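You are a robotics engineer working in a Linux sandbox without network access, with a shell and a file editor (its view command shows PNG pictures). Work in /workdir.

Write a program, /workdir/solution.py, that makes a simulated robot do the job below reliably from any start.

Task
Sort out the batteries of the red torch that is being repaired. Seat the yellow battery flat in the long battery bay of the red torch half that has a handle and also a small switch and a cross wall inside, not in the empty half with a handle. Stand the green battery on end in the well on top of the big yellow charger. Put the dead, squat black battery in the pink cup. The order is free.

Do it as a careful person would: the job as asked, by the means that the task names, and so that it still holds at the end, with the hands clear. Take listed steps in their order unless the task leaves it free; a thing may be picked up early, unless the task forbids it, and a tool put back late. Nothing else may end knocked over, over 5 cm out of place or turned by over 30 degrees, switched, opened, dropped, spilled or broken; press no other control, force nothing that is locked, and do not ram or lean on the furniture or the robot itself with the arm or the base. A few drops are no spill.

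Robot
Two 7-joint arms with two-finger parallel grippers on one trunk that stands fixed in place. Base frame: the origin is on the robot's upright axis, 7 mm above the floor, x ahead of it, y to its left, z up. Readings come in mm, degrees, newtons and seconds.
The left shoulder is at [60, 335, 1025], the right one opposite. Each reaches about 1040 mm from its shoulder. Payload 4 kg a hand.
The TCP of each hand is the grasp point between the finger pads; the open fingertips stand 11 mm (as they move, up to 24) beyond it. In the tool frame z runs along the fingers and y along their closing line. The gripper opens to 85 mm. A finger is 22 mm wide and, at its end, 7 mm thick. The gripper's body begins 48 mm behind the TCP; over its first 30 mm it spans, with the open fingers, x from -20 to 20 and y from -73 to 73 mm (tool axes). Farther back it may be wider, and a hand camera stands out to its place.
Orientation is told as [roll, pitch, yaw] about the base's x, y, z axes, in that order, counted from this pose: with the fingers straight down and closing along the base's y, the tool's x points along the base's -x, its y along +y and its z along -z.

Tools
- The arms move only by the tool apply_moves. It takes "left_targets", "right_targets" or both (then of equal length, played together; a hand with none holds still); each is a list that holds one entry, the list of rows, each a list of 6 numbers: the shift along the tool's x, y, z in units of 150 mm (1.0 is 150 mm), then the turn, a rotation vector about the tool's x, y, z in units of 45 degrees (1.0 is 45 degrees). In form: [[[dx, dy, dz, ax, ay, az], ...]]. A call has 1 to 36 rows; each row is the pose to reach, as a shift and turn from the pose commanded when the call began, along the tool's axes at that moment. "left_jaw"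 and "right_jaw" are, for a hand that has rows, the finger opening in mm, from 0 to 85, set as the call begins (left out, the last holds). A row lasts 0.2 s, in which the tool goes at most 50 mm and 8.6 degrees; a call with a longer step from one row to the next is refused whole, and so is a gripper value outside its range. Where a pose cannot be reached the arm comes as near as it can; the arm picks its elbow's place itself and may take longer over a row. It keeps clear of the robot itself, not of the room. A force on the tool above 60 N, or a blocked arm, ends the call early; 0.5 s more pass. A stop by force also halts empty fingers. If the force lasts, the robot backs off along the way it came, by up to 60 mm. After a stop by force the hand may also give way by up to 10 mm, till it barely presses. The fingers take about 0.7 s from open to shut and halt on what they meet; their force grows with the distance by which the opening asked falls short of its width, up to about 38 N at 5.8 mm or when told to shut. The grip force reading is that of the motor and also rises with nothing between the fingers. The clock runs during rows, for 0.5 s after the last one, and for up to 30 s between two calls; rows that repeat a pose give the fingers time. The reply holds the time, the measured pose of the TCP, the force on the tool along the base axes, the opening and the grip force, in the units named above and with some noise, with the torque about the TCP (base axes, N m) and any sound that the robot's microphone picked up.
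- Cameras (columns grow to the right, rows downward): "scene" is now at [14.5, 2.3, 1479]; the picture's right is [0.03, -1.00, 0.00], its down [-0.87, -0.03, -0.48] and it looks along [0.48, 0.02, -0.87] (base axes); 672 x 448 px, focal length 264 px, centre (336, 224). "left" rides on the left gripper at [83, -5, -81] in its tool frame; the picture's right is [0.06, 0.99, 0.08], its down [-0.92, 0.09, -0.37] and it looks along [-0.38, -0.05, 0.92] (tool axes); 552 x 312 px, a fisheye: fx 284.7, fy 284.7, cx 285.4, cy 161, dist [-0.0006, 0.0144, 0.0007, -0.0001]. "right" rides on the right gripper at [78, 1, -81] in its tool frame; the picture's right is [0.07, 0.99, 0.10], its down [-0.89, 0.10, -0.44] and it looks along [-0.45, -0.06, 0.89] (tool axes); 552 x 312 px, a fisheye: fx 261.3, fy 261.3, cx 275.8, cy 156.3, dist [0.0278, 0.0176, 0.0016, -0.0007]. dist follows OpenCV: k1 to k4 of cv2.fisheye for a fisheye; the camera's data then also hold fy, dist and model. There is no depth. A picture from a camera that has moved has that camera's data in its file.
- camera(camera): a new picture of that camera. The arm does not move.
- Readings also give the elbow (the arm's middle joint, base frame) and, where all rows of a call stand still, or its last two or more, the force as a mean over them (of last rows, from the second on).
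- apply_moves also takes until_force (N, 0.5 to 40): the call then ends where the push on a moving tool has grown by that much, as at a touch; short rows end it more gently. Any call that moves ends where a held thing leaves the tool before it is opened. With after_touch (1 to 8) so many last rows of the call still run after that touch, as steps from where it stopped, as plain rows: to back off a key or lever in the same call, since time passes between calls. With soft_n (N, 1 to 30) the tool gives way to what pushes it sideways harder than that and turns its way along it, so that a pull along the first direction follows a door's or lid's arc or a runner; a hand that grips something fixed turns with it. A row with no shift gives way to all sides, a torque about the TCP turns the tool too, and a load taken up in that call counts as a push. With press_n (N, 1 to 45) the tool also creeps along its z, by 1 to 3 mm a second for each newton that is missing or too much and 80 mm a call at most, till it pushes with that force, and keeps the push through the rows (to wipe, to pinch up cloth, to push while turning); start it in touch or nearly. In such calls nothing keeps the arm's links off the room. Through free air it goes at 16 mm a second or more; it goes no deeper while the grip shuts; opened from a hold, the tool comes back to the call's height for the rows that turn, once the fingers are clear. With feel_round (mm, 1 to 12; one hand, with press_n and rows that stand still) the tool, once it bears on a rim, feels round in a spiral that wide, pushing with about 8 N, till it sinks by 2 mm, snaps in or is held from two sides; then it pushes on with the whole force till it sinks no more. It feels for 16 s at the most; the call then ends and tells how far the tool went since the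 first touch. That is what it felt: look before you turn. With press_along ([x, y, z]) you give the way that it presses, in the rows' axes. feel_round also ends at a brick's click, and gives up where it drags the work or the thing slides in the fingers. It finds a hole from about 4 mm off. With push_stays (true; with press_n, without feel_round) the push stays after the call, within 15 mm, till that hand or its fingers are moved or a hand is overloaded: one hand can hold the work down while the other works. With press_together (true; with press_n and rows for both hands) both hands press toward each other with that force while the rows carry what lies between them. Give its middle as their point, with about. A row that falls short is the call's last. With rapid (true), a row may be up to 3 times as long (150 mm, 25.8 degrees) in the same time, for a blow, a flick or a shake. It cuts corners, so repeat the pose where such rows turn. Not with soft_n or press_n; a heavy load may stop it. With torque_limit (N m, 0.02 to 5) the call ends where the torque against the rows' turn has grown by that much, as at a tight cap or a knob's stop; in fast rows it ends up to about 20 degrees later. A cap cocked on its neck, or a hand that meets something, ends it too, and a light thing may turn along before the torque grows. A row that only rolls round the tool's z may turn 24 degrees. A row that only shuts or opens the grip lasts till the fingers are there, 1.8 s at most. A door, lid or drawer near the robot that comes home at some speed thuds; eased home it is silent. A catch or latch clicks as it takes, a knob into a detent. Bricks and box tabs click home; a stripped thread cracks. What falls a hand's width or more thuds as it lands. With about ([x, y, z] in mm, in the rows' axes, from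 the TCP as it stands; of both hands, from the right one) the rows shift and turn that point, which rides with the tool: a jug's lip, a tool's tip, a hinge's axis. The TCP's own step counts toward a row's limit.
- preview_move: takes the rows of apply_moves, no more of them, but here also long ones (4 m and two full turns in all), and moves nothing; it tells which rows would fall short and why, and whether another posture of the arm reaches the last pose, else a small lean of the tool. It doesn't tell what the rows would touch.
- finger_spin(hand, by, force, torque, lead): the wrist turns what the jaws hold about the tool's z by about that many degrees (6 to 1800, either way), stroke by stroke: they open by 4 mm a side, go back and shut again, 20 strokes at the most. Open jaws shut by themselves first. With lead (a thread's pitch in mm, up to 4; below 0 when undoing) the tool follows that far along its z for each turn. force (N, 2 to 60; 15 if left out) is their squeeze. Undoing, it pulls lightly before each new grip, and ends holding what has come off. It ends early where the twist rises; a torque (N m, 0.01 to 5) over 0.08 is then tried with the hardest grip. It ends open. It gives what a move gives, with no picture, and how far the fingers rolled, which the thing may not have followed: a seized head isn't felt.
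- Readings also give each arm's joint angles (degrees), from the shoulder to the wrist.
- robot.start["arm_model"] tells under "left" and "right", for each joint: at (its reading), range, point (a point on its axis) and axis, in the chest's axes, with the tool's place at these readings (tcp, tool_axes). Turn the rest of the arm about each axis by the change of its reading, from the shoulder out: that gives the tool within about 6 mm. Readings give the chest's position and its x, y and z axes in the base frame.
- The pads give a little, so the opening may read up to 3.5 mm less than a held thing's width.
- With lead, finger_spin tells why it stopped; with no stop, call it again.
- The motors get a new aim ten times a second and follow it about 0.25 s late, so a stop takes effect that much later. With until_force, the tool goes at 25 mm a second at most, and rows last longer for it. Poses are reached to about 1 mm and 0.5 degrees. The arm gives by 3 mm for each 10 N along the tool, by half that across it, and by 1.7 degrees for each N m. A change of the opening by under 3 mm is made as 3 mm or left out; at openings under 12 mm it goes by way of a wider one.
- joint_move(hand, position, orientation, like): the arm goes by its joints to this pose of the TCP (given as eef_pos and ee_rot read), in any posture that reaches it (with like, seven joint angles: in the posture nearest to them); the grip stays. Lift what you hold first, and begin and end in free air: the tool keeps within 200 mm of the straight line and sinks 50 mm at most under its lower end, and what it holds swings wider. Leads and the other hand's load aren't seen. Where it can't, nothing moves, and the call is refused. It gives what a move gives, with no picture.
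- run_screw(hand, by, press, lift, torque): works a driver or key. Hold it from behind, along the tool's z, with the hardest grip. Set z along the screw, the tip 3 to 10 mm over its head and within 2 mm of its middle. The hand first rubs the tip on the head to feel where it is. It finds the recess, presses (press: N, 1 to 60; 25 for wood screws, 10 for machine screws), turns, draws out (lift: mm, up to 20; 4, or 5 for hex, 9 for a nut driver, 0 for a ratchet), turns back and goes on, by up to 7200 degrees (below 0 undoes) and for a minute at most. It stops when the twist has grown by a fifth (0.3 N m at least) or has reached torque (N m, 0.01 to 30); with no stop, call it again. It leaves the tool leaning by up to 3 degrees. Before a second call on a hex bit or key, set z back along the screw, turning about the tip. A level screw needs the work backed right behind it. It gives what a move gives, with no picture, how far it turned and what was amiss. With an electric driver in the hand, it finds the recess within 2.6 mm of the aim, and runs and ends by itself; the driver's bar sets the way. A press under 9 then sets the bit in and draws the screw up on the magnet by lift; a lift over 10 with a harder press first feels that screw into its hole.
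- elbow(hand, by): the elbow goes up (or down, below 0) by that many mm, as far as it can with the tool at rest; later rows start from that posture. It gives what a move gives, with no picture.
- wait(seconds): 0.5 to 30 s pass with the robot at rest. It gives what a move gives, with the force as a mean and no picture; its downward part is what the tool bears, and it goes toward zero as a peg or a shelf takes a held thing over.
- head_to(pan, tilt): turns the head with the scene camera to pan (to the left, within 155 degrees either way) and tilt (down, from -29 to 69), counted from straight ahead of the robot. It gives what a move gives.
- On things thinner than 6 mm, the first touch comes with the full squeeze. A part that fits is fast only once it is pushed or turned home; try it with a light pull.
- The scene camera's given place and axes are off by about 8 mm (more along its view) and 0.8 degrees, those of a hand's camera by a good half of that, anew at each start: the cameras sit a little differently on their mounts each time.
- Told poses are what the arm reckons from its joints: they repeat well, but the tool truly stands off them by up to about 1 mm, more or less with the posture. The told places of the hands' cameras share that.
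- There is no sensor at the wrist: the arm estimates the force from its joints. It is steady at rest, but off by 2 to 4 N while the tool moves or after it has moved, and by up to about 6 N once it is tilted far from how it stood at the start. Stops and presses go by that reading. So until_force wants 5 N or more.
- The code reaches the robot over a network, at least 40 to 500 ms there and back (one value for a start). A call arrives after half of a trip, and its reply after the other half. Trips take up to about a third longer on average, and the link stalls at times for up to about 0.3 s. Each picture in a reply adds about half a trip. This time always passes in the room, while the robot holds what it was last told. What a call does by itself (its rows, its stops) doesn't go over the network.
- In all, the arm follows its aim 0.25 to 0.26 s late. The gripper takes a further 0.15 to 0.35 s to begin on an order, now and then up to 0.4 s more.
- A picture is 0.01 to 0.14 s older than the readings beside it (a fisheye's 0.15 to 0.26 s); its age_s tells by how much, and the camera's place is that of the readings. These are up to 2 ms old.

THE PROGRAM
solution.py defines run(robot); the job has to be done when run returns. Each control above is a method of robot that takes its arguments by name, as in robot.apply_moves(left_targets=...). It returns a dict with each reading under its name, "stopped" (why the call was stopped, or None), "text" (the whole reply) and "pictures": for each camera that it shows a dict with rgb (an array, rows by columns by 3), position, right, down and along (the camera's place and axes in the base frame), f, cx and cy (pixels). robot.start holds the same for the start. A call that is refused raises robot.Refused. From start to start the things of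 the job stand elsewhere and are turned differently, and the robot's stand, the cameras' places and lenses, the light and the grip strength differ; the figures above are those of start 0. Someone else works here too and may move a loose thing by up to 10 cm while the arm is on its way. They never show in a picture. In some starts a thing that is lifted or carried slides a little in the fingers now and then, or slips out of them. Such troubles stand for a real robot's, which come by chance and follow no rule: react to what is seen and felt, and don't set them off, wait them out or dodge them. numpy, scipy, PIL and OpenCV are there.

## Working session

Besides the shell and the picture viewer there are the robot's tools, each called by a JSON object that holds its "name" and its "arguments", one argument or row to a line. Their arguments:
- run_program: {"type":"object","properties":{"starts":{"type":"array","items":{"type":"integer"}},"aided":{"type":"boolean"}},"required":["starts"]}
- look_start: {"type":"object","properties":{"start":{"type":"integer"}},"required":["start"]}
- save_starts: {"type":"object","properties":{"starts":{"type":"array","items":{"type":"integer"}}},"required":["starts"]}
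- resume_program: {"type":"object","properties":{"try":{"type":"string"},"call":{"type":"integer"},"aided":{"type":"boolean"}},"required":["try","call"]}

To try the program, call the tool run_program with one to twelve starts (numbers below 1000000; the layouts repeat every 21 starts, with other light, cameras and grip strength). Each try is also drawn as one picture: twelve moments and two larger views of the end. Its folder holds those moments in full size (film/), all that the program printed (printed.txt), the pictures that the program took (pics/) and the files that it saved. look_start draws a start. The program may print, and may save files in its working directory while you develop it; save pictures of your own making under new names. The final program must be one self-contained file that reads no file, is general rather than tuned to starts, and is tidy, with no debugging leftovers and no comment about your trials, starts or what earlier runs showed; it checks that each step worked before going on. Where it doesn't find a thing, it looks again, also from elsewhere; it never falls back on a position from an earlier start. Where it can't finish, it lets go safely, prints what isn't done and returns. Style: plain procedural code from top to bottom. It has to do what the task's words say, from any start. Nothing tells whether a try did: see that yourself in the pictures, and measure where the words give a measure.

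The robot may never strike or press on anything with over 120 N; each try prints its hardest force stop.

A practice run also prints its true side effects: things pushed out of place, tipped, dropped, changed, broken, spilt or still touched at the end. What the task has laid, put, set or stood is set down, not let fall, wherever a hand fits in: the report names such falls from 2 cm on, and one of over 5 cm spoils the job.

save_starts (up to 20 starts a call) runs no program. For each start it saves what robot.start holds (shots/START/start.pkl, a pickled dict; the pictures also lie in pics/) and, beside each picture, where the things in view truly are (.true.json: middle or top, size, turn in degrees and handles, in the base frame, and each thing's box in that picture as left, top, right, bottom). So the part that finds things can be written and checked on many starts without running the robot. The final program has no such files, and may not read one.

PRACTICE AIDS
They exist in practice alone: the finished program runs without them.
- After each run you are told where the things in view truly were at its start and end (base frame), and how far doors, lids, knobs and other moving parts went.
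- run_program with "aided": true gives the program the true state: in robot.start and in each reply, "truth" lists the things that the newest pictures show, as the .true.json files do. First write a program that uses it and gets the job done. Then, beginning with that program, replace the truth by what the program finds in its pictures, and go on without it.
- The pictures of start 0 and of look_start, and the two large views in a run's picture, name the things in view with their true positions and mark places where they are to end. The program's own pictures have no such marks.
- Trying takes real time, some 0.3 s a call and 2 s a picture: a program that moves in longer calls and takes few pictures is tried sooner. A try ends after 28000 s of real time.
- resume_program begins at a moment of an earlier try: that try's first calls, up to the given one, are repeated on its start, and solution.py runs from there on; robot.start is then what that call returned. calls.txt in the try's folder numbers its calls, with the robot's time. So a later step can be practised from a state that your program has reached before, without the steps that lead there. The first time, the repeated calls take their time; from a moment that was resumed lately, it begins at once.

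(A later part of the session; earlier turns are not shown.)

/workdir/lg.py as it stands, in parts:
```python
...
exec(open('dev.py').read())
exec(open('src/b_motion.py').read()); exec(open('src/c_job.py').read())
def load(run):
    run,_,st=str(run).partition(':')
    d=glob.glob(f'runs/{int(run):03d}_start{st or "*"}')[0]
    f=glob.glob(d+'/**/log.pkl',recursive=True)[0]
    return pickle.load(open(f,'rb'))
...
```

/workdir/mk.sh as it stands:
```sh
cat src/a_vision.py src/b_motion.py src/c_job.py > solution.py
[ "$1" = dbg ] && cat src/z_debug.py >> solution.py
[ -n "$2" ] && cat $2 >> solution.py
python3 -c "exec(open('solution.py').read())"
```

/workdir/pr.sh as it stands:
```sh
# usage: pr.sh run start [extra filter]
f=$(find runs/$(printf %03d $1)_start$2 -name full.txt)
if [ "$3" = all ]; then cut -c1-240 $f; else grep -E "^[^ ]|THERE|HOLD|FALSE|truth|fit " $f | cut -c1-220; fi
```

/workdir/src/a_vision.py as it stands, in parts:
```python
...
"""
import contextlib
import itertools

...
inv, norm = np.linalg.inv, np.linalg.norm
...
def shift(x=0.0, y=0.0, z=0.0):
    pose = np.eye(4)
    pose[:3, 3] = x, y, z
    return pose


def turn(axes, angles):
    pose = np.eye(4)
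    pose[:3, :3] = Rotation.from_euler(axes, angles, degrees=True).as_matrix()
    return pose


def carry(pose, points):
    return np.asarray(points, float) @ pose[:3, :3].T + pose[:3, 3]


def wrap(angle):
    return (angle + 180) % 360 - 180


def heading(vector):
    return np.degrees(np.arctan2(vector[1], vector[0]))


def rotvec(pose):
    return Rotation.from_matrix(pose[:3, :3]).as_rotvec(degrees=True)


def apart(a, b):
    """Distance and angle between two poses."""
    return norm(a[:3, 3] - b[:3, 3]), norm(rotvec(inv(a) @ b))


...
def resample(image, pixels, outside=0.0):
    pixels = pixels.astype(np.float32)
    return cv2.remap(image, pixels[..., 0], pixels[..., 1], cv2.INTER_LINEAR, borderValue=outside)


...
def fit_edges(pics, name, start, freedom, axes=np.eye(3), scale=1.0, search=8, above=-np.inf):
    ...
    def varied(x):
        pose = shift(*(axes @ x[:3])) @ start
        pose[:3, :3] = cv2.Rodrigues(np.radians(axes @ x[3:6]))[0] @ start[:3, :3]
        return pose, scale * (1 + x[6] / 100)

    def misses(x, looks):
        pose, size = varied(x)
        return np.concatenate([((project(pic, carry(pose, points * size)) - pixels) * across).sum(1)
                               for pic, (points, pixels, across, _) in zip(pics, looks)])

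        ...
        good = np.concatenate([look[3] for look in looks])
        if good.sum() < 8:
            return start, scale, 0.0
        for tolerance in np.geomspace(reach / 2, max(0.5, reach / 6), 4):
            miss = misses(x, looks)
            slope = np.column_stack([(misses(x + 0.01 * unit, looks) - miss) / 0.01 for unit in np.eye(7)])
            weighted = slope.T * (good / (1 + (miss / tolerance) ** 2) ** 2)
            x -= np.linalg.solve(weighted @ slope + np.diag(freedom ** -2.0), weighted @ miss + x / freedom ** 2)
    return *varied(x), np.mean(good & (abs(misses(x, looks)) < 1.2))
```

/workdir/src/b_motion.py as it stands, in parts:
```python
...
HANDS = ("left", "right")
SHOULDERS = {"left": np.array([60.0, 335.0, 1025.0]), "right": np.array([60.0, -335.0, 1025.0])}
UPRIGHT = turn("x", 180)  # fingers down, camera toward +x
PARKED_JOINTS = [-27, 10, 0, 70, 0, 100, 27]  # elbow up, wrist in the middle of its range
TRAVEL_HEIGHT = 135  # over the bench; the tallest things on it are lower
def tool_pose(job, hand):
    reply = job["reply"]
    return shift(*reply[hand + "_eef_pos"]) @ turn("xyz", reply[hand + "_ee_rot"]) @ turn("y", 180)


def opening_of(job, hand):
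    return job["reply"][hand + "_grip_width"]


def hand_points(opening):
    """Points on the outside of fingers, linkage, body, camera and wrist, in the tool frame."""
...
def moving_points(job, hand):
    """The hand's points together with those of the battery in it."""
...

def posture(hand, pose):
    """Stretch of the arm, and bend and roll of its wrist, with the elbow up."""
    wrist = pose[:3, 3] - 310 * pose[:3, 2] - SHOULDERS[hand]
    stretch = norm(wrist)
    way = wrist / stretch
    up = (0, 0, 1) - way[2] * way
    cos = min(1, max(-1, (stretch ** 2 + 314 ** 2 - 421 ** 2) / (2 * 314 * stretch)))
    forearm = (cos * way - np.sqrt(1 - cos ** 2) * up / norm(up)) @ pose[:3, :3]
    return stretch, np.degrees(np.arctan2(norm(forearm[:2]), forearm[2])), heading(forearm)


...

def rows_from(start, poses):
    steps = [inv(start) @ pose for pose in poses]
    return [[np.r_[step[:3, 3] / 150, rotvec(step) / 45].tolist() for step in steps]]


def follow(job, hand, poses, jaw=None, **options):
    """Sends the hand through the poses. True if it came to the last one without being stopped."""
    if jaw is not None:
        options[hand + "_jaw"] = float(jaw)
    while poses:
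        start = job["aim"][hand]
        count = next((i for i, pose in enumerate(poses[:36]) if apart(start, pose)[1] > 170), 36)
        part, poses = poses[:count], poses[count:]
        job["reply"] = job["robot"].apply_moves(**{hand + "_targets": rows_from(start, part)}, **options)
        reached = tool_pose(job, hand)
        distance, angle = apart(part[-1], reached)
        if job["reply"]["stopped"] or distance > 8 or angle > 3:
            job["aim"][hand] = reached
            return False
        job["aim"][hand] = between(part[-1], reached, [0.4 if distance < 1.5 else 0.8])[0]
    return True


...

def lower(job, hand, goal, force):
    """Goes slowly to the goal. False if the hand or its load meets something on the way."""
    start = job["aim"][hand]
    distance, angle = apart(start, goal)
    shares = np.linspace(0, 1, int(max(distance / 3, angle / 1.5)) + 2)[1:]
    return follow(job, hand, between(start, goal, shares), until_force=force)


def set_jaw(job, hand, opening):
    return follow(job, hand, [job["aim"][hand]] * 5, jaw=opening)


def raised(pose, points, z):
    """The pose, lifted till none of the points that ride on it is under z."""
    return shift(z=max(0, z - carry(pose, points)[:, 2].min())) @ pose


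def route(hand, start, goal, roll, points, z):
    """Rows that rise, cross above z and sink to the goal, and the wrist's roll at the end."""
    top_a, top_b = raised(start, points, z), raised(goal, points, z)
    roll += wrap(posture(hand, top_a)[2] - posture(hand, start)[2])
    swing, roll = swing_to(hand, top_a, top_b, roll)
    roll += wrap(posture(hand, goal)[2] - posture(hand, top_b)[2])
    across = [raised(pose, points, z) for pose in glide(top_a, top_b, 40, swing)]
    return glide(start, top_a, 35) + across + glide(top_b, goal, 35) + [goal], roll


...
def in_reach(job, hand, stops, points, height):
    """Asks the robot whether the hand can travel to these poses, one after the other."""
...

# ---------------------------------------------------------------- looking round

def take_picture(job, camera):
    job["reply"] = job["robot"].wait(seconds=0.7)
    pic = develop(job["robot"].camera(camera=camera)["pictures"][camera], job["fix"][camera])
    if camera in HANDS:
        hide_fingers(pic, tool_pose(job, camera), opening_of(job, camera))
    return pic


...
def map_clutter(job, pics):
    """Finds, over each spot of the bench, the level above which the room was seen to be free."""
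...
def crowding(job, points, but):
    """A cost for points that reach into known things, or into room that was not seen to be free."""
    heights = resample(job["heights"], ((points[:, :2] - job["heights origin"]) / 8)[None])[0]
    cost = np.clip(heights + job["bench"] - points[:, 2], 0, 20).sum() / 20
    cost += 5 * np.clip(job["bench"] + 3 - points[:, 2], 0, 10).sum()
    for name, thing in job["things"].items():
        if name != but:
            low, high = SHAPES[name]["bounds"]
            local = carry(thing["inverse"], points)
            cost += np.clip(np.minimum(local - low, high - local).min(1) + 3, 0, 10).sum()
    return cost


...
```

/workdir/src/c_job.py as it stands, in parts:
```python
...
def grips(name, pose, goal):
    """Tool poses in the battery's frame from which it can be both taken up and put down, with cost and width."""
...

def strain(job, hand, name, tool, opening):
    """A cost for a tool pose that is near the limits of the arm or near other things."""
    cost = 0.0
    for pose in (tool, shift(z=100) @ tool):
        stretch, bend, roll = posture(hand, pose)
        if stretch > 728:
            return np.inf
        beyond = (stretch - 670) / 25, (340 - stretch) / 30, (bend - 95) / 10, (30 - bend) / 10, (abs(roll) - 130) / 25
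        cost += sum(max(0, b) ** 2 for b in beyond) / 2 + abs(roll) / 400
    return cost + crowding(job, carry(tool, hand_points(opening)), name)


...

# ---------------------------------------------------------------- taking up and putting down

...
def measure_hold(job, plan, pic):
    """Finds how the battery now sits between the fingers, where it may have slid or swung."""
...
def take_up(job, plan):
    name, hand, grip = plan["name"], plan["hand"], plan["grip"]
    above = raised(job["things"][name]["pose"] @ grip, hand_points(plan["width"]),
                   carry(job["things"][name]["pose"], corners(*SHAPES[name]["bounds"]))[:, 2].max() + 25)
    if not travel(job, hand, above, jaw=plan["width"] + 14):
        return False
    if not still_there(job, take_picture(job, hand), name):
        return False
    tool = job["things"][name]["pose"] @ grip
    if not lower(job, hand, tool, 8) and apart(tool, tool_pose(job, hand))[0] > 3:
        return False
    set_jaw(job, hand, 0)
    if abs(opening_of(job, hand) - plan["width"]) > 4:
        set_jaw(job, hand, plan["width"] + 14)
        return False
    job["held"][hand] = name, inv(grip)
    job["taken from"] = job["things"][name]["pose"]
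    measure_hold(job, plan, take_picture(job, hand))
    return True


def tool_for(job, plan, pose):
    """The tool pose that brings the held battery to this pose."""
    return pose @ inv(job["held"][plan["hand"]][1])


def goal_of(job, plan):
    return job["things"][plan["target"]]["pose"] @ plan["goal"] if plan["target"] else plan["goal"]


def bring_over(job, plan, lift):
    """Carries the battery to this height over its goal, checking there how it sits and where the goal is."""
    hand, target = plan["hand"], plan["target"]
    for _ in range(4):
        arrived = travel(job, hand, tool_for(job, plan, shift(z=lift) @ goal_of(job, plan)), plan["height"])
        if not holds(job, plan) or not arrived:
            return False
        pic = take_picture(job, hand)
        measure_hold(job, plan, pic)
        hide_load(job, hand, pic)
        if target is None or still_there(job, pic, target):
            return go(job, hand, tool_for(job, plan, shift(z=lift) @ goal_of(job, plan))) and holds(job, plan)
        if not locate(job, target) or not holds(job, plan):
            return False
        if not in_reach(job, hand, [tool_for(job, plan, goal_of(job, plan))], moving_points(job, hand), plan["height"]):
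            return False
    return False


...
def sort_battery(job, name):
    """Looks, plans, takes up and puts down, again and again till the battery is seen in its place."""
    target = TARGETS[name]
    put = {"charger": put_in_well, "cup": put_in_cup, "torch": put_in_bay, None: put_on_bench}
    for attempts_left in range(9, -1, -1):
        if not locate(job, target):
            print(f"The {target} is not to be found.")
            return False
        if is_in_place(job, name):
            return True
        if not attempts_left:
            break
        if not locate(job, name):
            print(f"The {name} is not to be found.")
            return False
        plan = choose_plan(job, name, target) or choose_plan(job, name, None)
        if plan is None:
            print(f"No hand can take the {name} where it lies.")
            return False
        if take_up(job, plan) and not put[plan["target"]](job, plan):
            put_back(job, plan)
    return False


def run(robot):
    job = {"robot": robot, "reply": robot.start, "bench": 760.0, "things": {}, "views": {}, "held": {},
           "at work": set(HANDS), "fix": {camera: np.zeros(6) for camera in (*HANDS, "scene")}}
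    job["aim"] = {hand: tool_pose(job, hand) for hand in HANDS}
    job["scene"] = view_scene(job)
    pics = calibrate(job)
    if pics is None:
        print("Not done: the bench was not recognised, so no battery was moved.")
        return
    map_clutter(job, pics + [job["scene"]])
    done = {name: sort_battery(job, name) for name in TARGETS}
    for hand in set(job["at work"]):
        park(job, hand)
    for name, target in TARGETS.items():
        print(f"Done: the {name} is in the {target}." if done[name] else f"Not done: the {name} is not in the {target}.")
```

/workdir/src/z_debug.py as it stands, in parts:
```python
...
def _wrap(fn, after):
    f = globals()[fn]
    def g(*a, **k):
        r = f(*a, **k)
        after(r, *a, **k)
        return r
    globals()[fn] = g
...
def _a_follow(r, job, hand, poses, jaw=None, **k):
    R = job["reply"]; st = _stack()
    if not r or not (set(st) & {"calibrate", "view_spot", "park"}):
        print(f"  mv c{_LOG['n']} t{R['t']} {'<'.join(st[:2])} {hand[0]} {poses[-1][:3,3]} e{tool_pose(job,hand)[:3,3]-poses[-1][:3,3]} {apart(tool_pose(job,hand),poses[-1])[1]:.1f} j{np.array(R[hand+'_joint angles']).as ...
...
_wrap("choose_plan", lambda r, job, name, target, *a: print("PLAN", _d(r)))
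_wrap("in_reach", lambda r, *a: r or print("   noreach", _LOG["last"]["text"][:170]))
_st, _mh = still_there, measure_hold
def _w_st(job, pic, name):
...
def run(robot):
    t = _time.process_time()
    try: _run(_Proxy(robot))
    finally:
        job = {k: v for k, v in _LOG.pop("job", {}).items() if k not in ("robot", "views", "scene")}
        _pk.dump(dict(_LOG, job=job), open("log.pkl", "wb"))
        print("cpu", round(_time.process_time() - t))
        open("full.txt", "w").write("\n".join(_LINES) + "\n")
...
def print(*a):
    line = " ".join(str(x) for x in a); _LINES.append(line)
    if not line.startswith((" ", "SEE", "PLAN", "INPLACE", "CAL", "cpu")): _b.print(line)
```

View /workdir/v/a.png

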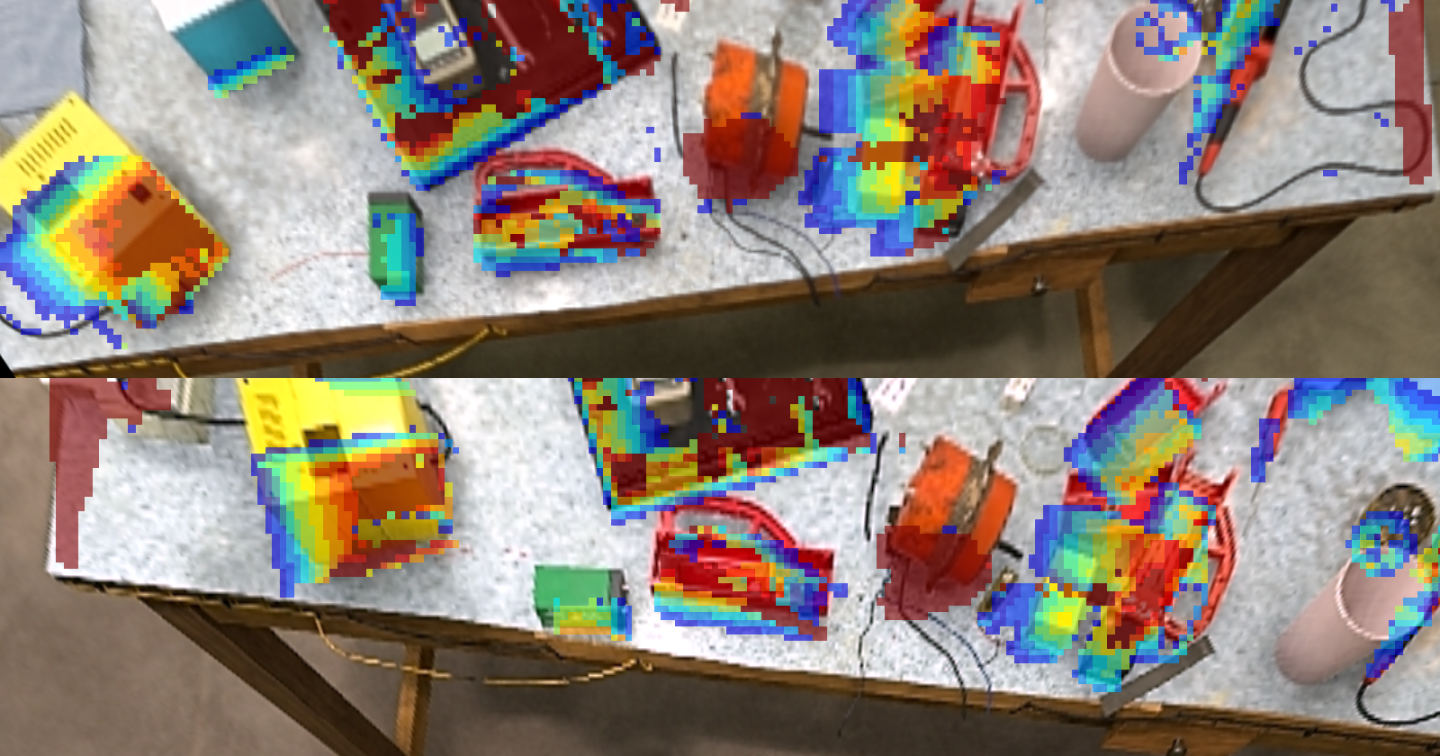

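```bash
cd /workdir && python3 - <<'E'
p='src/b_motion.py'; s=open(p).read()
def rep(a,b,new):
    global s
    i=s.index(a); j=s.index(b,i); s=s[:i]+new+s[j:]
rep("def posture(","def rows_from(",'''def pose_at(hand, joints):
    """The tool pose at these joint angles."""
    j = np.multiply(joints, [-SIDES[hand], 1, SIDES[hand], 1, SIDES[hand], 1, SIDES[hand]])
    elbow = shift(*SHOULDERS[hand]) @ turn("ZYZ", j[:3]) @ shift(z=UPPER_ARM) @ turn("y", j[3])
    return elbow @ shift(z=FOREARM) @ turn("ZYZ", j[4:] + (0, 0, 180)) @ shift(z=HAND_LENGTH)


def joints_for(hand, pose, near=PARKED_JOINTS):
    """Joint angles with the elbow up that reach the pose, or point toward it with the arm stretched."""
    wrist = pose[:3, 3] - HAND_LENGTH * pose[:3, 2] - SHOULDERS[hand]
    bend = np.arccos(np.clip((wrist @ wrist - UPPER_ARM ** 2 - FOREARM ** 2) / (2 * UPPER_ARM * FOREARM), -1, 1))
    lean = np.arccos(wrist[2] / norm(wrist)) - np.arctan2(FOREARM * np.sin(bend), UPPER_ARM + FOREARM * np.cos(bend))
    axes = turn("ZY", [heading(wrist), np.degrees(lean + bend)])[:3, :3].T @ pose[:3, :3]
    first, last = SIDES[hand] * heading(axes[:, 2]), -SIDES[hand] * heading(axes[2])
    middle = np.degrees(np.arccos(np.clip(axes[2, 2], -1, 1)))
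    arm = [-SIDES[hand] * heading(wrist), np.degrees(lean), 0, np.degrees(bend)]
    options = np.array([arm + [first, middle, last], arm + [wrap(first + 180), -middle, wrap(last + 180)]])
    return min(options, key=lambda joints: norm(joints - near) + 20 * max(0, abs(joints).max() - 160))


def between(a, b, shares):
    """Poses on the straight way from a to b."""
    swing = np.radians(rotvec(inv(a) @ b))
    poses = [shift(*(s * (b - a)[:3, 3])) @ a for s in shares]
    for pose, s in zip(poses, shares):
        pose[:3, :3] = a[:3, :3] @ cv2.Rodrigues(s * swing)[0]
    return poses


''')
rep("def rows_from(","def lower(",'''def note_arrival(job, hand, goal):
    """Keeps track of the pose that the hand is told to hold. True if it came to the goal."""
    reached = tool_pose(job, hand)
    distance, angle = apart(goal, reached)
    arrived = not job["reply"]["stopped"] and distance < 8 and angle < 3
    job["aim"][hand] = between(goal, reached, [0.4 if distance < 1.5 else 0.8])[0] if arrived else reached
    return arrived


def follow(job, hand, poses, **options):
    steps = [inv(job["aim"][hand]) @ pose for pose in poses]
    options[hand + "_targets"] = [[np.r_[step[:3, 3] / 150, rotvec(step) / 45].tolist() for step in steps]]
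    job["reply"] = job["robot"].apply_moves(**options)
    return note_arrival(job, hand, poses[-1])


def go(job, hand, goal, step=30):
    """A straight move that starts and stops gently."""
    distance, angle = apart(job["aim"][hand], goal)
    s = np.linspace(0, 1, min(35, int(1.5 * max(distance / step, angle / 8)) + 2))[1:]
    return follow(job, hand, between(job["aim"][hand], goal, s * s * (3 - 2 * s)) + [goal])


''')
rep("def lower(","def raised(",'''def lower(job, hand, goal, force):
    """Goes slowly to the goal. False if the hand or its load meets something on the way."""
    distance, angle = apart(job["aim"][hand], goal)
    shares = np.linspace(0, 1, min(37, int(max(distance / 3, angle / 1.5)) + 2))[1:]
    return follow(job, hand, between(job["aim"][hand], goal, shares), until_force=force)


def set_jaw(job, hand, opening):
    return follow(job, hand, [job["aim"][hand]] * 5, **{hand + "_jaw": float(opening)})


''')
rep("def route(","# ---------------------------------------------------------------- looking round",'''def waypoints(hand, start, end, points, z, depth=3):
    """Joint angles to pass on the way, so that the tool keeps near the straight line and above z."""
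    halfway = pose_at(hand, (start + end) / 2)
    middle = halfway.copy()
    middle[:, 3] = (pose_at(hand, start) + pose_at(hand, end))[:, 3] / 2
    if depth == 0 or (apart(halfway, middle)[0] < 50 and carry(halfway, points)[:, 2].min() > z - 10):
        return []
    joints = joints_for(hand, raised(middle, points, z), (start + end) / 2)
    joints[3] = np.clip(joints[3], 15, 140)
    return (waypoints(hand, start, joints, points, z, depth - 1) + [joints]
            + waypoints(hand, joints, end, points, z, depth - 1))


def swing(job, hand, goal, joints):
    angles = Rotation.from_matrix((goal @ turn("y", 180))[:3, :3]).as_euler("xyz", degrees=True)
    try:
        job["reply"] = job["robot"].joint_move(hand=hand, position=goal[:3, 3].tolist(), orientation=angles.tolist(),
                                               like=joints.tolist())
    except job["robot"].Refused:
        return False
    return note_arrival(job, hand, goal)


def cross(job, hand, goal, height):
    """Rises, swings over to the goal with hand and load this high above the bench, and sinks."""
    points, z = moving_points(job, hand), job["bench"] + height
    first, last = raised(job["aim"][hand], points, z), raised(goal, points, z)
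    if first[2, 3] > job["aim"][hand][2, 3] + 3 and not go(job, hand, first) and job["reply"]["stopped"]:
        return False
    end = joints_for(hand, last, joints_for(hand, goal))
    for joints in waypoints(hand, np.array(job["reply"][hand + "_joint angles"]), end, points, z):
        if not swing(job, hand, pose_at(hand, joints), joints) and job["reply"]["stopped"]:
            return False
    return swing(job, hand, last, end) and (last[2, 3] < goal[2, 3] + 1 or go(job, hand, goal))


def park(job, hand):
    """Takes a hand up and aside, out of the view of the head camera."""
    cross(job, hand, shift(380, 500 * SIDES[hand], 1190) @ UPRIGHT, TRAVEL_HEIGHT)
    job["at work"].discard(hand)


def travel(job, hand, goal, height=TRAVEL_HEIGHT, jaw=None):
    """Moves a hand across the bench, after taking the other one out of its way."""
    for other in job["at work"] - {hand}:
        park(job, other)
    job["at work"].add(hand)
    arrived = cross(job, hand, goal, height)
    if arrived and jaw is not None and abs(jaw - opening_of(job, hand)) > 3:
        set_jaw(job, hand, jaw)
    return arrived


''')
s=s.replace('''UPRIGHT = turn''','''SIDES = {"left": 1, "right": -1}
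UPPER_ARM, FOREARM, HAND_LENGTH = 421, 314, 310
UPRIGHT = turn''',1)
s=s.replace('''    heights = resample(job["heights"], ((points[:, :2] - job["heights origin"]) / 8)[None])[0]
    cost = np.clip(heights + job["bench"] - points[:, 2], 0, 20).sum() / 20''','''    heights = resample(job["heights"], ((points[:, :2] - job["heights origin"]) / 8)[None])[0]
    cost = np.clip(heights + job["bench"] - points[:, 2], 0, 40).sum() / 40''')
open(p,'w').write(s)

p='src/a_vision.py'; s=open(p).read()
s=s.replace("import contextlib\n","")
s=s.replace("return *varied(x), np.mean(good & (abs(misses(x, looks)) < 1.2))","return *varied(x), np.sum(good & (abs(misses(x, looks)) < 1.2)) / max(len(good), 25)")
open(p,'w').write(s)

p='src/c_job.py'; s=open(p).read()
rep("def strain(","# ---------------------------------------------------------------- taking up",'''def strain(hand, tool):
    """A cost for coming down to a tool pose near the limits of the arm."""
    low = joints_for(hand, tool)
    high = joints_for(hand, shift(z=120) @ tool, low)
    cost = max(0, abs(high - low).max() / 30 - 1) ** 2
    for _, _, _, bend, first, middle, last in (abs(low), abs(high)):
        if not 16 < bend < 142 or middle > 114 or max(first, last) > 170:
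            return np.inf
        beyond = (50 - bend) / 15, (bend - 125) / 8, (middle - 95) / 10, (first - 100) / 30, (last - 130) / 25
        cost += sum(max(0, b) ** 2 for b in beyond) / 2 + last / 400
    return cost


def choose_plan(job, name, target):
    """The cheapest hand, grip and goal; with no target the goal is on the bench."""
    pose = job["things"][name]["pose"]
    base = shift(z={"torch": 8, "cup": 60}.get(target, 0)) @ job["things"][target]["pose"] if target else np.eye(4)
    best = {"cost": np.inf}
    for goal_cost, goal in (final_poses if target else interim_poses)(job, name, pose):
        for (grip_cost, grip, width), hand in itertools.product(grips(name, pose, goal), HANDS):
            cost = goal_cost + grip_cost
            for tool in (pose @ grip, base @ goal @ grip):
                if cost < best["cost"]:
                    cost += strain(hand, tool) + crowding(job, carry(tool, hand_points(width + 10)), name)
            if cost < best["cost"]:
                best = {"cost": cost, "hand": hand, "grip": grip, "width": width, "goal": goal}
    height = {"torch": TRAVEL_HEIGHT, "charger": 105, "cup": 110}.get(target, 50)
    return dict(best, name=name, target=target, height=height) if best["cost"] < np.inf else None


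''')
s=s.replace('''    measure_hold(job, plan, take_picture(job, hand))
    return True''','''    return True''')
s=s.replace('''        if not in_reach(job, hand, [tool_for(job, plan, goal_of(job, plan))], moving_points(job, hand), plan["height"]):''','''        if strain(hand, tool_for(job, plan, goal_of(job, plan))) == np.inf:''')
s=s.replace('''        plan = choose_plan(job, name, target) or''','''        map_clutter(job, job["survey"] + job["views"][target] + job["views"][name])
        plan = choose_plan(job, name, target) or''')
s=s.replace('''    map_clutter(job, pics + [job["scene"]])
''','''    job["survey"] = pics + [job["scene"]]
''')
open(p,'w').write(s)

p='src/z_debug.py'; s=open(p).read()
rep('_wrap("in_reach"','_st, _mh','_wrap("swing", lambda r, job, hand, goal, joints: _a_follow(r, job, hand, [goal]) or (abs(joints - job["reply"][hand+"_joint angles"]).max() > 25 and print("   LIKE", joints.astype(int), job["reply"][hand+"_joint angles"])))\n')
s=s.replace('("robot", "views", "scene")','("robot", "views", "scene", "survey")')
open(p,'w').write(s)
E
sed -i 's/THERE|HOLD/THERE|LIKE|HOLD/' pr.sh
bash mk.sh dbg; cat > t3.py <<'E'
exec(open('lg.py').read())
for s in (1,3,8):
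    d=pickle.load(open(f'shots/{s}/start.pkl','rb'))
    for h in HANDS:
        T=tool_pose({'reply':d},h);j=joints_for(h,T)
        print(apart(T,pose_at(h,d[h+'_joint angles'])),j,apart(T,pose_at(h,j)))
for h in HANDS:
  for q in ([10,30,0,90,100,60,-120],[-30,20,0,100,-30,-40,100]): print(joints_for(h,pose_at(h,q)))
L=load('9:1')
for e in L['pics'][1:17]: print(np.array(apart(e['tool'],pose_at(e['camera'],e['joints']))),np.array(e['joints']),joints_for(e['camera'],e['tool']))
E
python3 t3.py
```

```text
(np.float64(21.800028753427018), np.float64(0.09158771534352644)) [  -2.13    6.1     0.     89.46    0.1    84.44 -177.98] (np.float64(1.1368683772161603e-13), np.float64(2.249739720232551e-14))
(np.float64(6.678844619401357), np.float64(0.059933989613140046)) [ 40.63  12.57   0.    76.21   0.28  91.2  139.48] (np.float64(5.684341886080802e-14), np.float64(1.3600668446662312e-14))
(np.float64(18.05986711304605), np.float64(0.09619041713397808)) [  3.17   9.92   0.    87.53   0.01  82.45 176.83] (np.float64(2.2737367544323206e-13), np.float64(1.6724929135616063e-14))
(np.float64(6.67621790646643), np.float64(0.08005730705722058)) [ 31.99  20.48   0.    70.23  -0.03  89.15 147.91] (np.float64(1.3406493525361332e-13), np.float64(1.5677987519159294e-14))
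(np.float64(6.089456374668483), np.float64(0.16040851435411135)) [ 38.22  10.25   0.    72.95   0.    96.81 141.68] (np.float64(2.3437142008433856e-13), np.float64(1.1614404306414624e-14))
(np.float64(5.91105952473329), np.float64(0.08650526149343965)) [ 33.4    4.28   0.    80.26   0.    95.46 146.6 ] (np.float64(2.3437142008433856e-13), np.float64(4.131219845615686e-15))
[ 10.  30.   0.  90. -80. -60.  60.]
[-30.  20.   0. 100. -30. -40. 100.]
[ 10.  30.   0.  90. -80. -60.  60.]
[-30.  20.   0. 100. -30. -40. 100.]
[6.51 0.05] [-12.7  27.9   2.1  96.3   0.7  37.3  -5.3] [-13.31  27.8    0.    96.53   2.94  37.19  -7.93]
[6.54 0.1 ] [-27.4  27.9  -1.1  96.1  -3.2  37.1   9.2] [-25.92  27.69   0.    96.61  -3.75  36.88   8.98]
[12.08  0.1 ] [  29.2   70.1   56.8   43.8   -4.8   91.5 -100.5] [  13.66   64.06    0.     41.85   41.69   98.79 -121.22]
[10.38  0.08] [ 13.9  52.3  46.9  60.9 -16.6  76.6 -82.1] [  -5.15   47.14    0.     59.77   19.43   77.15 -104.59]
[7.51 0.08] [-17.4  52.4  30.9  43.6 -30.1  93.4 -51.3] [-27.02  50.73   0.    43.53  -6.9   89.4  -61.99]
[6.31 0.05] [-7.9 51.1 13.5 43.2 -3.1 89.7 67.4] [-11.89  50.87   0.    43.21   7.04  89.73  62.12]
[6.5  0.06] [-35.2  47.2  -1.8  59.8 -18.2  76.7 104. ] [-33.89  46.69   0.    60.66 -19.65  76.44 104.44]
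[6.52 0.15] [-55.9  65.2  -9.9  40.2 -33.7  97.4 117.7] [-52.62  63.94   0.    42.03 -41.53  98.8  120.85]
[8.48 0.07] [  4.2  33.2  27.7  90.3 -26.7  43.4  27.5] [-12.59  31.61   0.    89.76  -2.92  39.85   8.  ]
[9.31 0.06] [ 18.3  33.6  31.2  90.5 -24.3  42.7  14.6] [-0.63 31.57  0.   89.72  3.18 39.86 -8.09]
[7.74 0.09] [-42.5  72.6 -22.   24.7 -23.6 101.9 109.1] [-38.19  70.42   0.    27.05 -42.98 103.89 113.87]
[6.34 0.07] [-25.1  53.3 -12.2  48.1  -9.5  81.4  97.7] [-20.22  52.31   0.    48.96 -19.15  82.21 101.92]
[6.06 0.08] [ 0.8 58.7  2.9 26.8  4.9 98.2 64.5] [ 0.7  58.9   0.   26.36  7.3  98.57 63.24]
[11.52  0.05] [ -1.7  64.5  69.5  28.6 -66.7 108.4 -49.2] [-13.96  58.49   0.    27.44  -7.43  97.63 -63.31]
[14.84  0.05] [ 30.   68.7  85.9  51.4 -53.2  92.9 -67.1] [   6.87   52.06    0.     49.4    18.81   81.74 -101.61]
[16.05  0.06] [ 38.3  81.5  93.2  29.4 -39.7 103.6 -90.2] [  25.09   71.02    0.     25.99   43.36  104.54 -113.8 ]
```

```bash
cd /workdir && python3 - <<'E'
p='src/b_motion.py'; s=open(p).read()
s=s.replace("    return min(options, key=lambda joints: norm(joints - near) + 20 * max(0, abs(joints).max() - 160))",
"    return min(options, key=lambda joints: norm((joints - near)[4:] * (1, 1.6, 1)) + 20 * max(0, abs(joints).max() - 160))")
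open(p,'w').write(s)
E
bash mk.sh dbg
```

```text
(no output)
```

{"name": "run_program", "arguments": {
  "starts": [1,2],
  "aided": true
}}

```text
start 1: the program ran to its end; ended at 1070 s after 547 calls; force stops 0; side effects: none; picture: runs/010_start1/film.png
truly, at the start (base frame, mm): yellow battery middle [626.0, -111.0, 781.0], turned -5.0 degrees; torch battery bay top [559.0, 246.0, 771.0], turned -83.0 degrees; green battery middle [539.0, 411.0, 781.0], turned 2.0 degrees; charger well top [536.0, 717.0, 798.0], turned 42.0 degrees; tool stand middle [1171.0, 545.0, 792.0], turned 73.0 degrees; black battery middle [578.0, -176.0, 783.0], turned -94.0 degrees; heap s cup top [671.0, -360.0, 770.0], turned -82.0 degrees; torch case middle [583.0, 228.0, 779.0], turned -83.0 degrees; pink wire middle [530.0, 503.0, 767.0]; charger switch middle [541.0, 626.0, 846.0], slid to 0.0 (shut 0.0, open 12.0); black cable middle [442.0, 534.0, 746.0]; motor cable middle [551.0, 10.0, 768.0]; motor lead middle [549.0, 23.0, 768.0]; red wire middle [574.0, -63.0, 768.0]; motor lead middle [563.0, 7.0, 770.0]; motor shaft middle [638.0, -41.0, 803.0], turned to 0.0 degrees (shut 0.0, open 360.0)
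truly, at the end (base frame, mm): yellow battery middle [559.0, 247.0, 786.0], turned -83.0 degrees; torch battery bay top [559.0, 246.0, 771.0], turned -83.0 degrees; green battery middle [534.0, 414.0, 781.0], turned -1.0 degrees; charger well top [536.0, 716.0, 798.0], turned 42.0 degrees; tool stand middle [1171.0, 545.0, 792.0], turned 73.0 degrees; black battery middle [679.0, -359.0, 795.0], turned 179.0 degrees; charger switch middle [541.0, 626.0, 847.0], slid to -0.0 (shut 0.0, open 12.0); pink wire middle [530.0, 503.0, 767.0]; black cable middle [442.0, 534.0, 746.0]
truly, parts that move: charger switch slides from 0 (shut) to 12 (open) mm: 0 at the start, 0 to 0 on the way, -0 at the end; motor shaft turns from 0 (shut) to 360 (open) degrees: 0 at the start, 0 to 0 on the way, 0 at the end; carton flap turns from 0 (shut) to 150 (open) degrees: -0 at the start, -0 to -0 on the way, -0 at the end; meter power key slides from 0 (shut) to 2 (open) mm: -0 at the start, -0 to -0 on the way, -0 at the end; plus contact spring slides from 0 (shut) to 3 (open) mm: -0 at the start, -0 to 1 on the way, 1 at the end; tool drawer slides from 0 (shut) to 260 (open) mm: 0 at the start, 0 to 0 on the way, 0 at the end; iron mains switch turns from -12 (shut) to 12 (open) degrees: -12 at the start, -12 to -12 on the way, -12 at the end; minus contact spring slides from 0 (shut) to 3 (open) mm: -0 at the start, -0 to 1 on the way, 1 at the end
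REFUSED joint_move it found no way there; nothing moved
REFUSED joint_move it found no way there; nothing moved
REFUSED joint_move it found no way there; nothing moved
REFUSED joint_move it found no way there; nothing moved
REFUSED joint_move it found no way there; nothing moved
REFUSED joint_move it found no way there; nothing moved
REFUSED joint_move it found no way there; nothing moved
REFUSED joint_move it found no way there; nothing moved
REFUSED joint_move it found no way there; nothing moved
REFUSED joint_move it found no way there; nothing moved
REFUSED joint_move it found no way there; nothing moved
REFUSED joint_move it found no way there; nothing moved
REFUSED joint_move it found no way there; nothing moved
REFUSED joint_move it found no way there; nothing moved
REFUSED joint_move it found no way there; nothing moved
REFUSED joint_move it found no way there; nothing moved
REFUSED joint_move it found no way there; nothing moved
REFUSED joint_move it found no way there; nothing moved
REFUSED joint_move it found no way there; nothing moved
REFUSED joint_move it found no way there; nothing moved
REFUSED joint_move it found no way there; nothing moved
REFUSED joint_move it found no way there; nothing moved
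REFUSED joint_move it found no way there; nothing moved
REFUSED joint_move it found no way there; nothing moved
REFUSED joint_move it found no way there; nothing moved
REFUSED joint_move it found no way there; nothing moved
REFUSED joint_move it found no way there; nothing moved
REFUSED joint_move it found no way there; nothing moved
REFUSED joint_move it found no way there; nothing moved
REFUSED joint_move it found no way there; nothing moved
REFUSED joint_move it found no way there; nothing moved
REFUSED joint_move it found no way there; nothing moved
Not done: the green battery is not in the charger.
Done: the black battery is in the cup.
Done: the yellow battery is in the torch.

start 2: the program ran to its end; ended at 2002 s after 1114 calls; force stops 2, the hardest at 60 N; side effects: heap s cup was pushed out of place; battery old is still touched; heap s cup is still touched; picture: runs/010_start2/film.png
truly, at the start (base frame, mm): yellow battery middle [557.0, -319.0, 781.0], turned -19.0 degrees; torch battery bay top [578.0, 43.0, 771.0], turned -97.0 degrees; green battery middle [551.0, 193.0, 781.0], turned -93.0 degrees; charger well top [649.0, 426.0, 797.0], turned 100.0 degrees; tool stand middle [1243.0, 219.0, 792.0], turned 32.0 degrees; black battery middle [495.0, -371.0, 783.0], turned -108.0 degrees; heap s cup top [501.0, -594.0, 770.0], turned -82.0 degrees; fan motor middle [609.0, -188.0, 817.0], turned -110.0 degrees; motor shaft middle [585.0, -253.0, 803.0], turned to 0.0 degrees (shut 0.0, open 360.0); motor cable middle [514.0, -184.0, 768.0]; motor lead middle [525.0, -190.0, 770.0]; red wire middle [518.0, -260.0, 767.0]; motor lead middle [505.0, -110.0, 765.0]; charging board middle [566.0, -255.0, 769.0],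 turned -35.0 degrees; torch case middle [597.0, 20.0, 779.0], turned -97.0 degrees
truly, at the end (base frame, mm): yellow battery middle [570.0, -317.0, 781.0], turned -24.0 degrees; torch battery bay top [578.0, 43.0, 771.0], turned -97.0 degrees; green battery middle [548.0, 195.0, 781.0], turned -93.0 degrees; charger well top [649.0, 426.0, 797.0], turned 100.0 degrees; tool stand middle [1243.0, 219.0, 792.0], turned 32.0 degrees; black battery middle [381.0, -501.0, 1161.0], turned -90.0 degrees; heap s cup top [379.0, -501.0, 1112.0], turned -45.0 degrees; plastic cup middle [380.0, -501.0, 1153.0], turned -45.0 degrees; torch strap middle [475.0, -428.0, 767.0], its own corners [[518.0, -481.0, 767.0], [451.0, -363.0, 767.0], [433.0, -373.0, 764.0], [500.0, -491.0, 767.0]], 100% lying open
truly, parts that move: motor shaft turns from 0 (shut) to 360 (open) degrees: 0 at the start, 0 to 0 on the way, 0 at the end; charger switch slides from 0 (shut) to 12 (open) mm: 0 at the start, 0 to 0 on the way, 0 at the end; carton flap turns from 0 (shut) to 150 (open) degrees: -0 at the start, -0 to -0 on the way, -0 at the end; meter power key slides from 0 (shut) to 2 (open) mm: -0 at the start, -0 to -0 on the way, -0 at the end; plus contact spring slides from 0 (shut) to 3 (open) mm: -0 at the start, -0 to -0 on the way, -0 at the end; minus contact spring slides from 0 (shut) to 3 (open) mm: -0 at the start, -0 to -0 on the way, -0 at the end; tool drawer slides from 0 (shut) to 260 (open) mm: -0 at the start, -0 to -0 on the way, -0 at the end; torch switch slides from 0 (shut) to 8 (open) mm: 0 at the start, 0 to 0 on the way, 0 at the end
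REFUSED joint_move it found no way there; nothing moved
REFUSED joint_move it found no way there; nothing moved
REFUSED joint_move it found no way there; nothing moved
REFUSED joint_move it found no way there; nothing moved
REFUSED joint_move it found no way there; nothing moved
REFUSED joint_move it found no way there; nothing moved
The cup is not to be found.
Not done: the green battery is not in the charger.
Not done: the black battery is not in the cup.
Not done: the yellow battery is not in the torch.
```

```bash
cd /workdir; bash pr.sh 10 1 all | head -40 | cut -c1-200; echo ======; bash pr.sh 10 2 all | head -34 | cut -c1-200
```

```text
CAL 766.0 (767, 1177) 766.86 [[-0.22, -4.11, 0.47, 0.32, -0.16, -0.31], [0.08, 0.06, -5.49, 0.76, -0.7, 0.1]]
SEE charger [17, 18] [536.  708.9 766.9] (0.879, <[533.4 716.2 766.9] yaw44.0 upz+ lean0.0>, 0.991)
INPLACE green battery False 
SEE green battery [19, 20] [542.3 402.  781.9] (0.976, <[537.4 412.  781.9] yaw1.5 upz+ lean0.0>, 0.993)
PLAN {cost:6.92, hand:left, grip:<[-34.2  -0.   11.2] yaw180.0 upz- lean35.0>, width:44, goal:<[ 0.   0.  79.5] yaw180.0 upx- lean0.0>, name:green battery, target:charger, height:105}
  mv c83 t179.0 cross<travel l [501.5 383.8 936.9] e[-0.3  0.6  0.2] 0.3 j[-20  13   0 123 -46  25 -31] F[-1.1, -0.4, -0.5] w85.1   
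  mv c84 t182.3 cross<travel l [503.2 411.1 917.3] e[-0.2 -0.3  0.3] 0.2 j[-17  14  -1 132 -96   8 -71] F[-0.9, 0.5, 0.0] w85.1   
  mv c85 t184.3 go<cross l [503.2 411.1 846.3] e[-0.4  0.3 -0.3] 0.0 j[   1   27   23  137 -132   26  -35] F[0.0, -0.3, 2.9] w85.1   
  mv c86 t186.7 set_jaw<travel l [503.  411.2 846.2] e[-0.1  0.1 -0.1] 0.0 j[   1   27   23  137 -132   26  -35] F[0.1, -0.3, 3.0] w58.5   
     truth 21 green b [539 411 781] 2 0; charger [536 717 798] 42 
   THERE green battery p21 True [0.98, 0.98, 0.98, 0.98, 0.98] d[ 0.8 -0.6 -0.2] r-0.2 <[538.2 411.4 781.6] yaw1.3 upz+ lean0.0>
  mv c89 t193.0 lower<take_up l [504.  410.6 792.8] e[-0.   0.1 -0.1] 0.1 j[   3   39   27  139 -141   38  -28] F[-0.8, 0.9, 1.2] w58.5   
  mv c90 t195.2 set_jaw<take_up l [504.  410.6 792.8] e[-0.  -0.   0.1] 0.2 j[   3   39   27  139 -141   38  -28] F[0.1, 1.3, 0.7] w44.1   
  mv c91 t197.4 go<cross l [504.  410.6 898.1] e[0.8 0.3 0.1] 0.2 j[  -7   17   10  133 -111   12  -56] F[0.4, -1.0, -1.7] w44.1   
REFUSED joint_move it found no way there; nothing moved
  mv c92 t197.4 cross<travel l [513.9 562.6 948.1] e[  -9.1 -151.7  -49.9] 75.8 j[  -7   17   10  133 -111   12  -56] F[0.4, -1.0, -1.7] w44.1 FALSE  
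   LIKE [ -20   16    0  118 -141  -17   51] [-7.3, 17.2, 10.9, 133.8, -111.9, 12.8, -56.0]
REFUSED joint_move it found no way there; nothing moved
  mv c93 t197.4 cross<travel l [516.7 599.  957.6] e[ -11.9 -188.1  -59.4] 94.7 j[  -7   17   10  133 -111   12  -56] F[0.4, -1.0, -1.7] w44.1 FALSE  
   LIKE [ -18   18    0  115 -123  -24   50] [-7.3, 17.2, 10.9, 133.8, -111.9, 12.8, -56.0]
REFUSED joint_move it found no way there; nothing moved
  mv c94 t197.4 cross<travel l [519.6 635.5 959.9] e[ -14.8 -224.6  -61.7] 113.9 j[  -7   17   10  133 -111   12  -56] F[0.4, -1.0, -1.7] w44.1 FALSE  
   LIKE [-18  21   0 118 -92 -26  37] [-7.3, 17.2, 10.9, 133.8, -111.9, 12.8, -56.0]
REFUSED joint_move it found no way there; nothing moved
  mv c95 t197.4 cross<travel l [525.3 708.4 953.6] e[ -20.5 -297.5  -55.4] 150.3 j[  -7   17   10  133 -111   12  -56] F[0.4, -1.0, -1.7] w44.1 FALSE  
   LIKE [-34  26   0 123 -17 -25  10] [-7.3, 17.2, 10.9, 133.8, -111.9, 12.8, -56.0]
  mv c96 t200.0 cross<travel l [504.  410.6 898. ] e[-0.9  0.1 -0.5] 0.1 j[ -14   17    1  134 -121   10  -46] F[0.4, 0.3, -2.6] w44.1   
  mv c97 t201.9 go<cross l [504.  410.6 817.8] e[ 0.1  0.4 -0.4] 0.1 j[  -2   32   18  138 -142   30  -25] F[-0.2, -0.4, -2.1] w44.1   
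     truth 22 green b [539 412 806] 1 0
   HOLD green battery p22 None [0.64, 0.64, 0.76, 0.64, 0.36, 0.68, 0.0, 0.64, 0.0, 0.96] d[ 7.1 -0.4  8. ] r[-0.  13.5  0. ] <[537.2 411.3 795.9] yaw1.3 upz+ lean13.6>
  mv c100 t205.5 go<bring_over l [501.1 411.  820.2] e[ 1.7 -0.1 -0.7] 5.4 j[ -17   37    1  144 -163   45    0] F[1.9, -0.1, -2.1] w44.1 FALSE  
  mv c101 t207.9 lower<put_back l [502.8 410.9 795.6] e[-0.1 -0.2 -0.2] 0.1 j[ -20   43   -2  144 -167   50    5] F[0.0, -1.1, -3.3] w44.1   
  mv c102 t210.0 set_jaw<let_go l [502.8 410.8 795.5] e[ 0.  -0.2  0.1] 0.1 j[ -20   43   -2  144 -167   50    5] F[0.5, -0.7, 2.3] w58.5   
SEE charger [23, 24] [533.4 716.2 766.9] (0.874, <[533.1 716.3 766.9] yaw44.0 upz+ lean0.0>, 0.991)
INPLACE green battery False 
SEE green battery [25, 26] [538.5 411.  778.6] (0.974, <[537.  412.3 781.9] yaw1.3 upz+ lean0.0>, 0.993)
PLAN {cost:6.91, hand:left, grip:<[-34.2  -0.   11.2] yaw180.0 upz- lean35.0>, width:44, goal:<[ 0.   0.  79.5] yaw180.0 upx- lean0.0>, name:green battery, target:charger, height:105}
  mv c119 t244.5 cross<travel l [500.  388.2 936.9] e[0.  0.1 0.3] 0.3 j[-20  13   0 123 -45  25 -31] F[-0.1, -0.3, -0.5] w85.1   
  mv c120 t247.8 cross<travel l [502.8 411.5 917.3] e[-0.1  0.3 -0.4] 0.2 j[-16  14   0 132 -94   8 -73] F[0.5, -0.2, -0.6] w85.1   
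  mv c121 t249.9 go<cross l [502.8 411.5 846.3] e[-0.5 -0.7  0.5] 0.3 j[   0   27   22  137 -133   25  -34] F[0.2, 0.1, 1.0] w85.1   
======
CAL 774.0 (766, 4209) 766.09 [[0.48, 0.47, -11.76, -0.26, 0.25, 0.21], [2.99, -3.38, 7.74, 0.11, -0.57, 0.22]]
SEE charger [17, 18] [670.5 440.7 766.1] (0.911, <[649.8 424.7 766.1] yaw102.0 upz+ lean0.0>, 0.994)
INPLACE green battery False 
SEE green battery [19, 20] [566.  216.3 781.1] (0.96, <[552.2 192.9 781.1] yaw-92.8 upz+ lean0.0>, 1)
PLAN {cost:1.61, hand:left, grip:<[-34.2  -0.   11.2] yaw180.0 upz- lean35.0>, width:44, goal:<[ 0.   0.  79.5] yaw0.0 upx- lean0.0>, name:green battery, target:charger, height:105}
  mv c80 t149.0 cross<travel l [531.1 208.9 923.3] e[-0.   0.1 -0.1] 0.3 j[  6  27   0  95 -16  53 -36] F[0.4, -0.3, 0.7] w85.3   
  mv c81 t150.8 cross<travel l [553.9 227.1 916.5] e[-0.1 -0.3 -0.1] 0.3 j[ -8  37   0  89 -38  66 -58] F[-1.5, -1.4, 0.4] w85.3   
  mv c82 t152.4 go<cross l [553.9 227.1 845.5] e[-0.3 -0.2  0.4] 0.2 j[ -9  44   0  92 -40  58 -52] F[-0.3, -1.4, 1.6] w85.3   
  mv c83 t154.5 set_jaw<travel l [553.8 227.  845.7] e[-0.2  0.3  0.1] 0.4 j[ -8  43   0  92 -40  58 -52] F[-0.3, -0.9, 0.9] w58.4   
     truth 21 green b [551 193 781] -93 0
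   THERE green battery p21 True [1.0, 1.0, 1.0, 1.0, 1.0] d[-0.5 -0.  -0.5] r0.3 <[551.6 192.9 780.6] yaw-92.5 upz+ lean0.0>
  mv c86 t160.1 lower<take_up l [553.1 227.1 791.8] e[0.5 0.2 0.1] 0.4 j[ -9  49  -1  93 -42  53 -47] F[-2.2, -0.5, 2.0] w58.4   
  mv c87 t162.0 set_jaw<take_up l [553.3 227.2 791.8] e[ 0.3 -0.3 -0.3] 0.3 j[ -9  49  -1  93 -42  53 -47] F[-1.8, -0.7, 1.1] w44.1   
  mv c88 t163.9 go<cross l [553.4 227.1 897.3] e[0.1 0.4 0.1] 0.1 j[ -8  39   0  90 -38  64 -56] F[-1.7, 1.1, -4.7] w44.1   
  mv c89 t175.1 cross<travel l [647.5 435.7 952.8] e[ 0.5  0.  -0.1] 0.2 j[-34  57  -2  56 -47  92 120] F[-1.6, -1.5, -3.8] w44.1   
  mv c90 t176.1 go<cross l [647.5 435.7 947.8] e[-0.5  0.  -0.8] 0.2 j[-34  57  -2  56 -47  91 121] F[-0.4, -0.5, -3.3] w44.1   
     truth 22 green b [650 425 914] 7 90
   HOLD green battery p22 None [0.6, 0.6, 0.6, 0.31, 0.0, 0.68, 0.0, 0.6, 0.56, 0.6, 0.26, 0.0, 0.2, 0.0] d[ -2.5   0.5 -25.8] r[  0.  -33.4  -0. ] <[644.5 447.  926.3] yaw102.0 upx- lean33.6>
   THERE charger p22 True [1.0, 1.0, 1.0, 1.0, 1.0] d[-0.6  0.3 -0.1] r-0.0 <[649.3 425.1 766. ] yaw101.9 upz+ lean0.0>
  mv c93 t179.7 go<bring_over l [649.3 427.4 937.6] e[0.  0.2 0.1] 0.3 j[-42  76 -15  50 -61 102 126] F[-2.2, 2.8, -5.0] w44.1   
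  mv c94 t182.8 lower<put_in_well l [649.3 427.4 866.6] e[ 0.2 -0.2 41.6] 0.4 j[-42  79 -14  49 -60 102 128] F[-2.7, 0.5, -0.7] w44.1 FALSE stopped in row 12 (left hand): TOUCH 
  mv c96 t185.6 go<put_in_well l [649.5 427.2 937.7] e[ 0.   0.  -0.2] 0.2 j[-43  76 -15  50 -60 102 126] F[-0.4, 2.8, -5.0] w44.1   
  mv c97 t186.5 go<cross l [649.5 427.2 942.9] e[ 0.   0.2 -0.4] 0.1 j[-43  76 -15  50 -60 102 126] F[-0.7, 2.1, -4.5] w44.1   
  mv c98 t187.8 cross<travel l [649.3 427.4 942.7] e[-0.1 -0.3 -0. ] 0.2 j[-38  74  -1  51 -71 108 129] F[-3.6, 2.7, -6.0] w44.1   
  mv c99 t188.8 go<cross l [649.3 427.4 937.6] e[0.4 0.4 0.2] 0.2 j[-38  75  -3  50 -70 107 128] F[-2.2, 0.8, -4.5] w44.1   
     truth 23 green b [655 401 916] -78 124
   HOLD green battery p23 None [0.72, 0.8, 0.68, 0.0, 0.0, 0.0, 0.0, 0.0, 0.8, 0.0, 0.0, 0.0, 0.64, 0.0] d[ 2.2 -0.2 -6.4] r[ 0.  -8.3 -0. ] <[648.4 431.4 915.9] yaw102.0 upx- lean8.1>
   THERE charger p23 False [0.0, 0.0, 0.0, 0.0, 0.0] d[0. 0. 0.] r0.0 <[649.3 425.1 766. ] yaw101.9 upz+ lean0.0>
SEE charger [24, 25] [649.3 425.1 766. ] (0.944, <[649.8 425.3 766.1] yaw102.0 upz+ lean0.0>, 0.995)
  mv c110 t210.2 cross<travel l [635.  360.  999.3] e[ 0.   0.4 -0.2] 0.2 j[-21  54   0  42 -35 104  48] F[0.1, -0.8, -1.6] w44.1   
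REFUSED joint_move it found no way there; nothing moved
  mv c111 t210.2 cross<travel l [650.3 424.6 955.2] e[-15.3 -64.2  43.9] 82.3 j[-21  54   0  42 -35 104  48] F[0.1, -0.8, -1.6] w44.1 FALSE  
   LIKE [-36  77   0  51 -79 113 129] [-21.1, 54.5, -0.6, 42.6, -35.4, 104.3, 48.9]
  mv c112 t220.2 cross<travel l [552.3 215.  894.4] e[0.5 0.7 0. ] 0.3 j[  18   35    2   85    5   60 -106] F[-0.3, -0.4, -1.2] w44.1   
```

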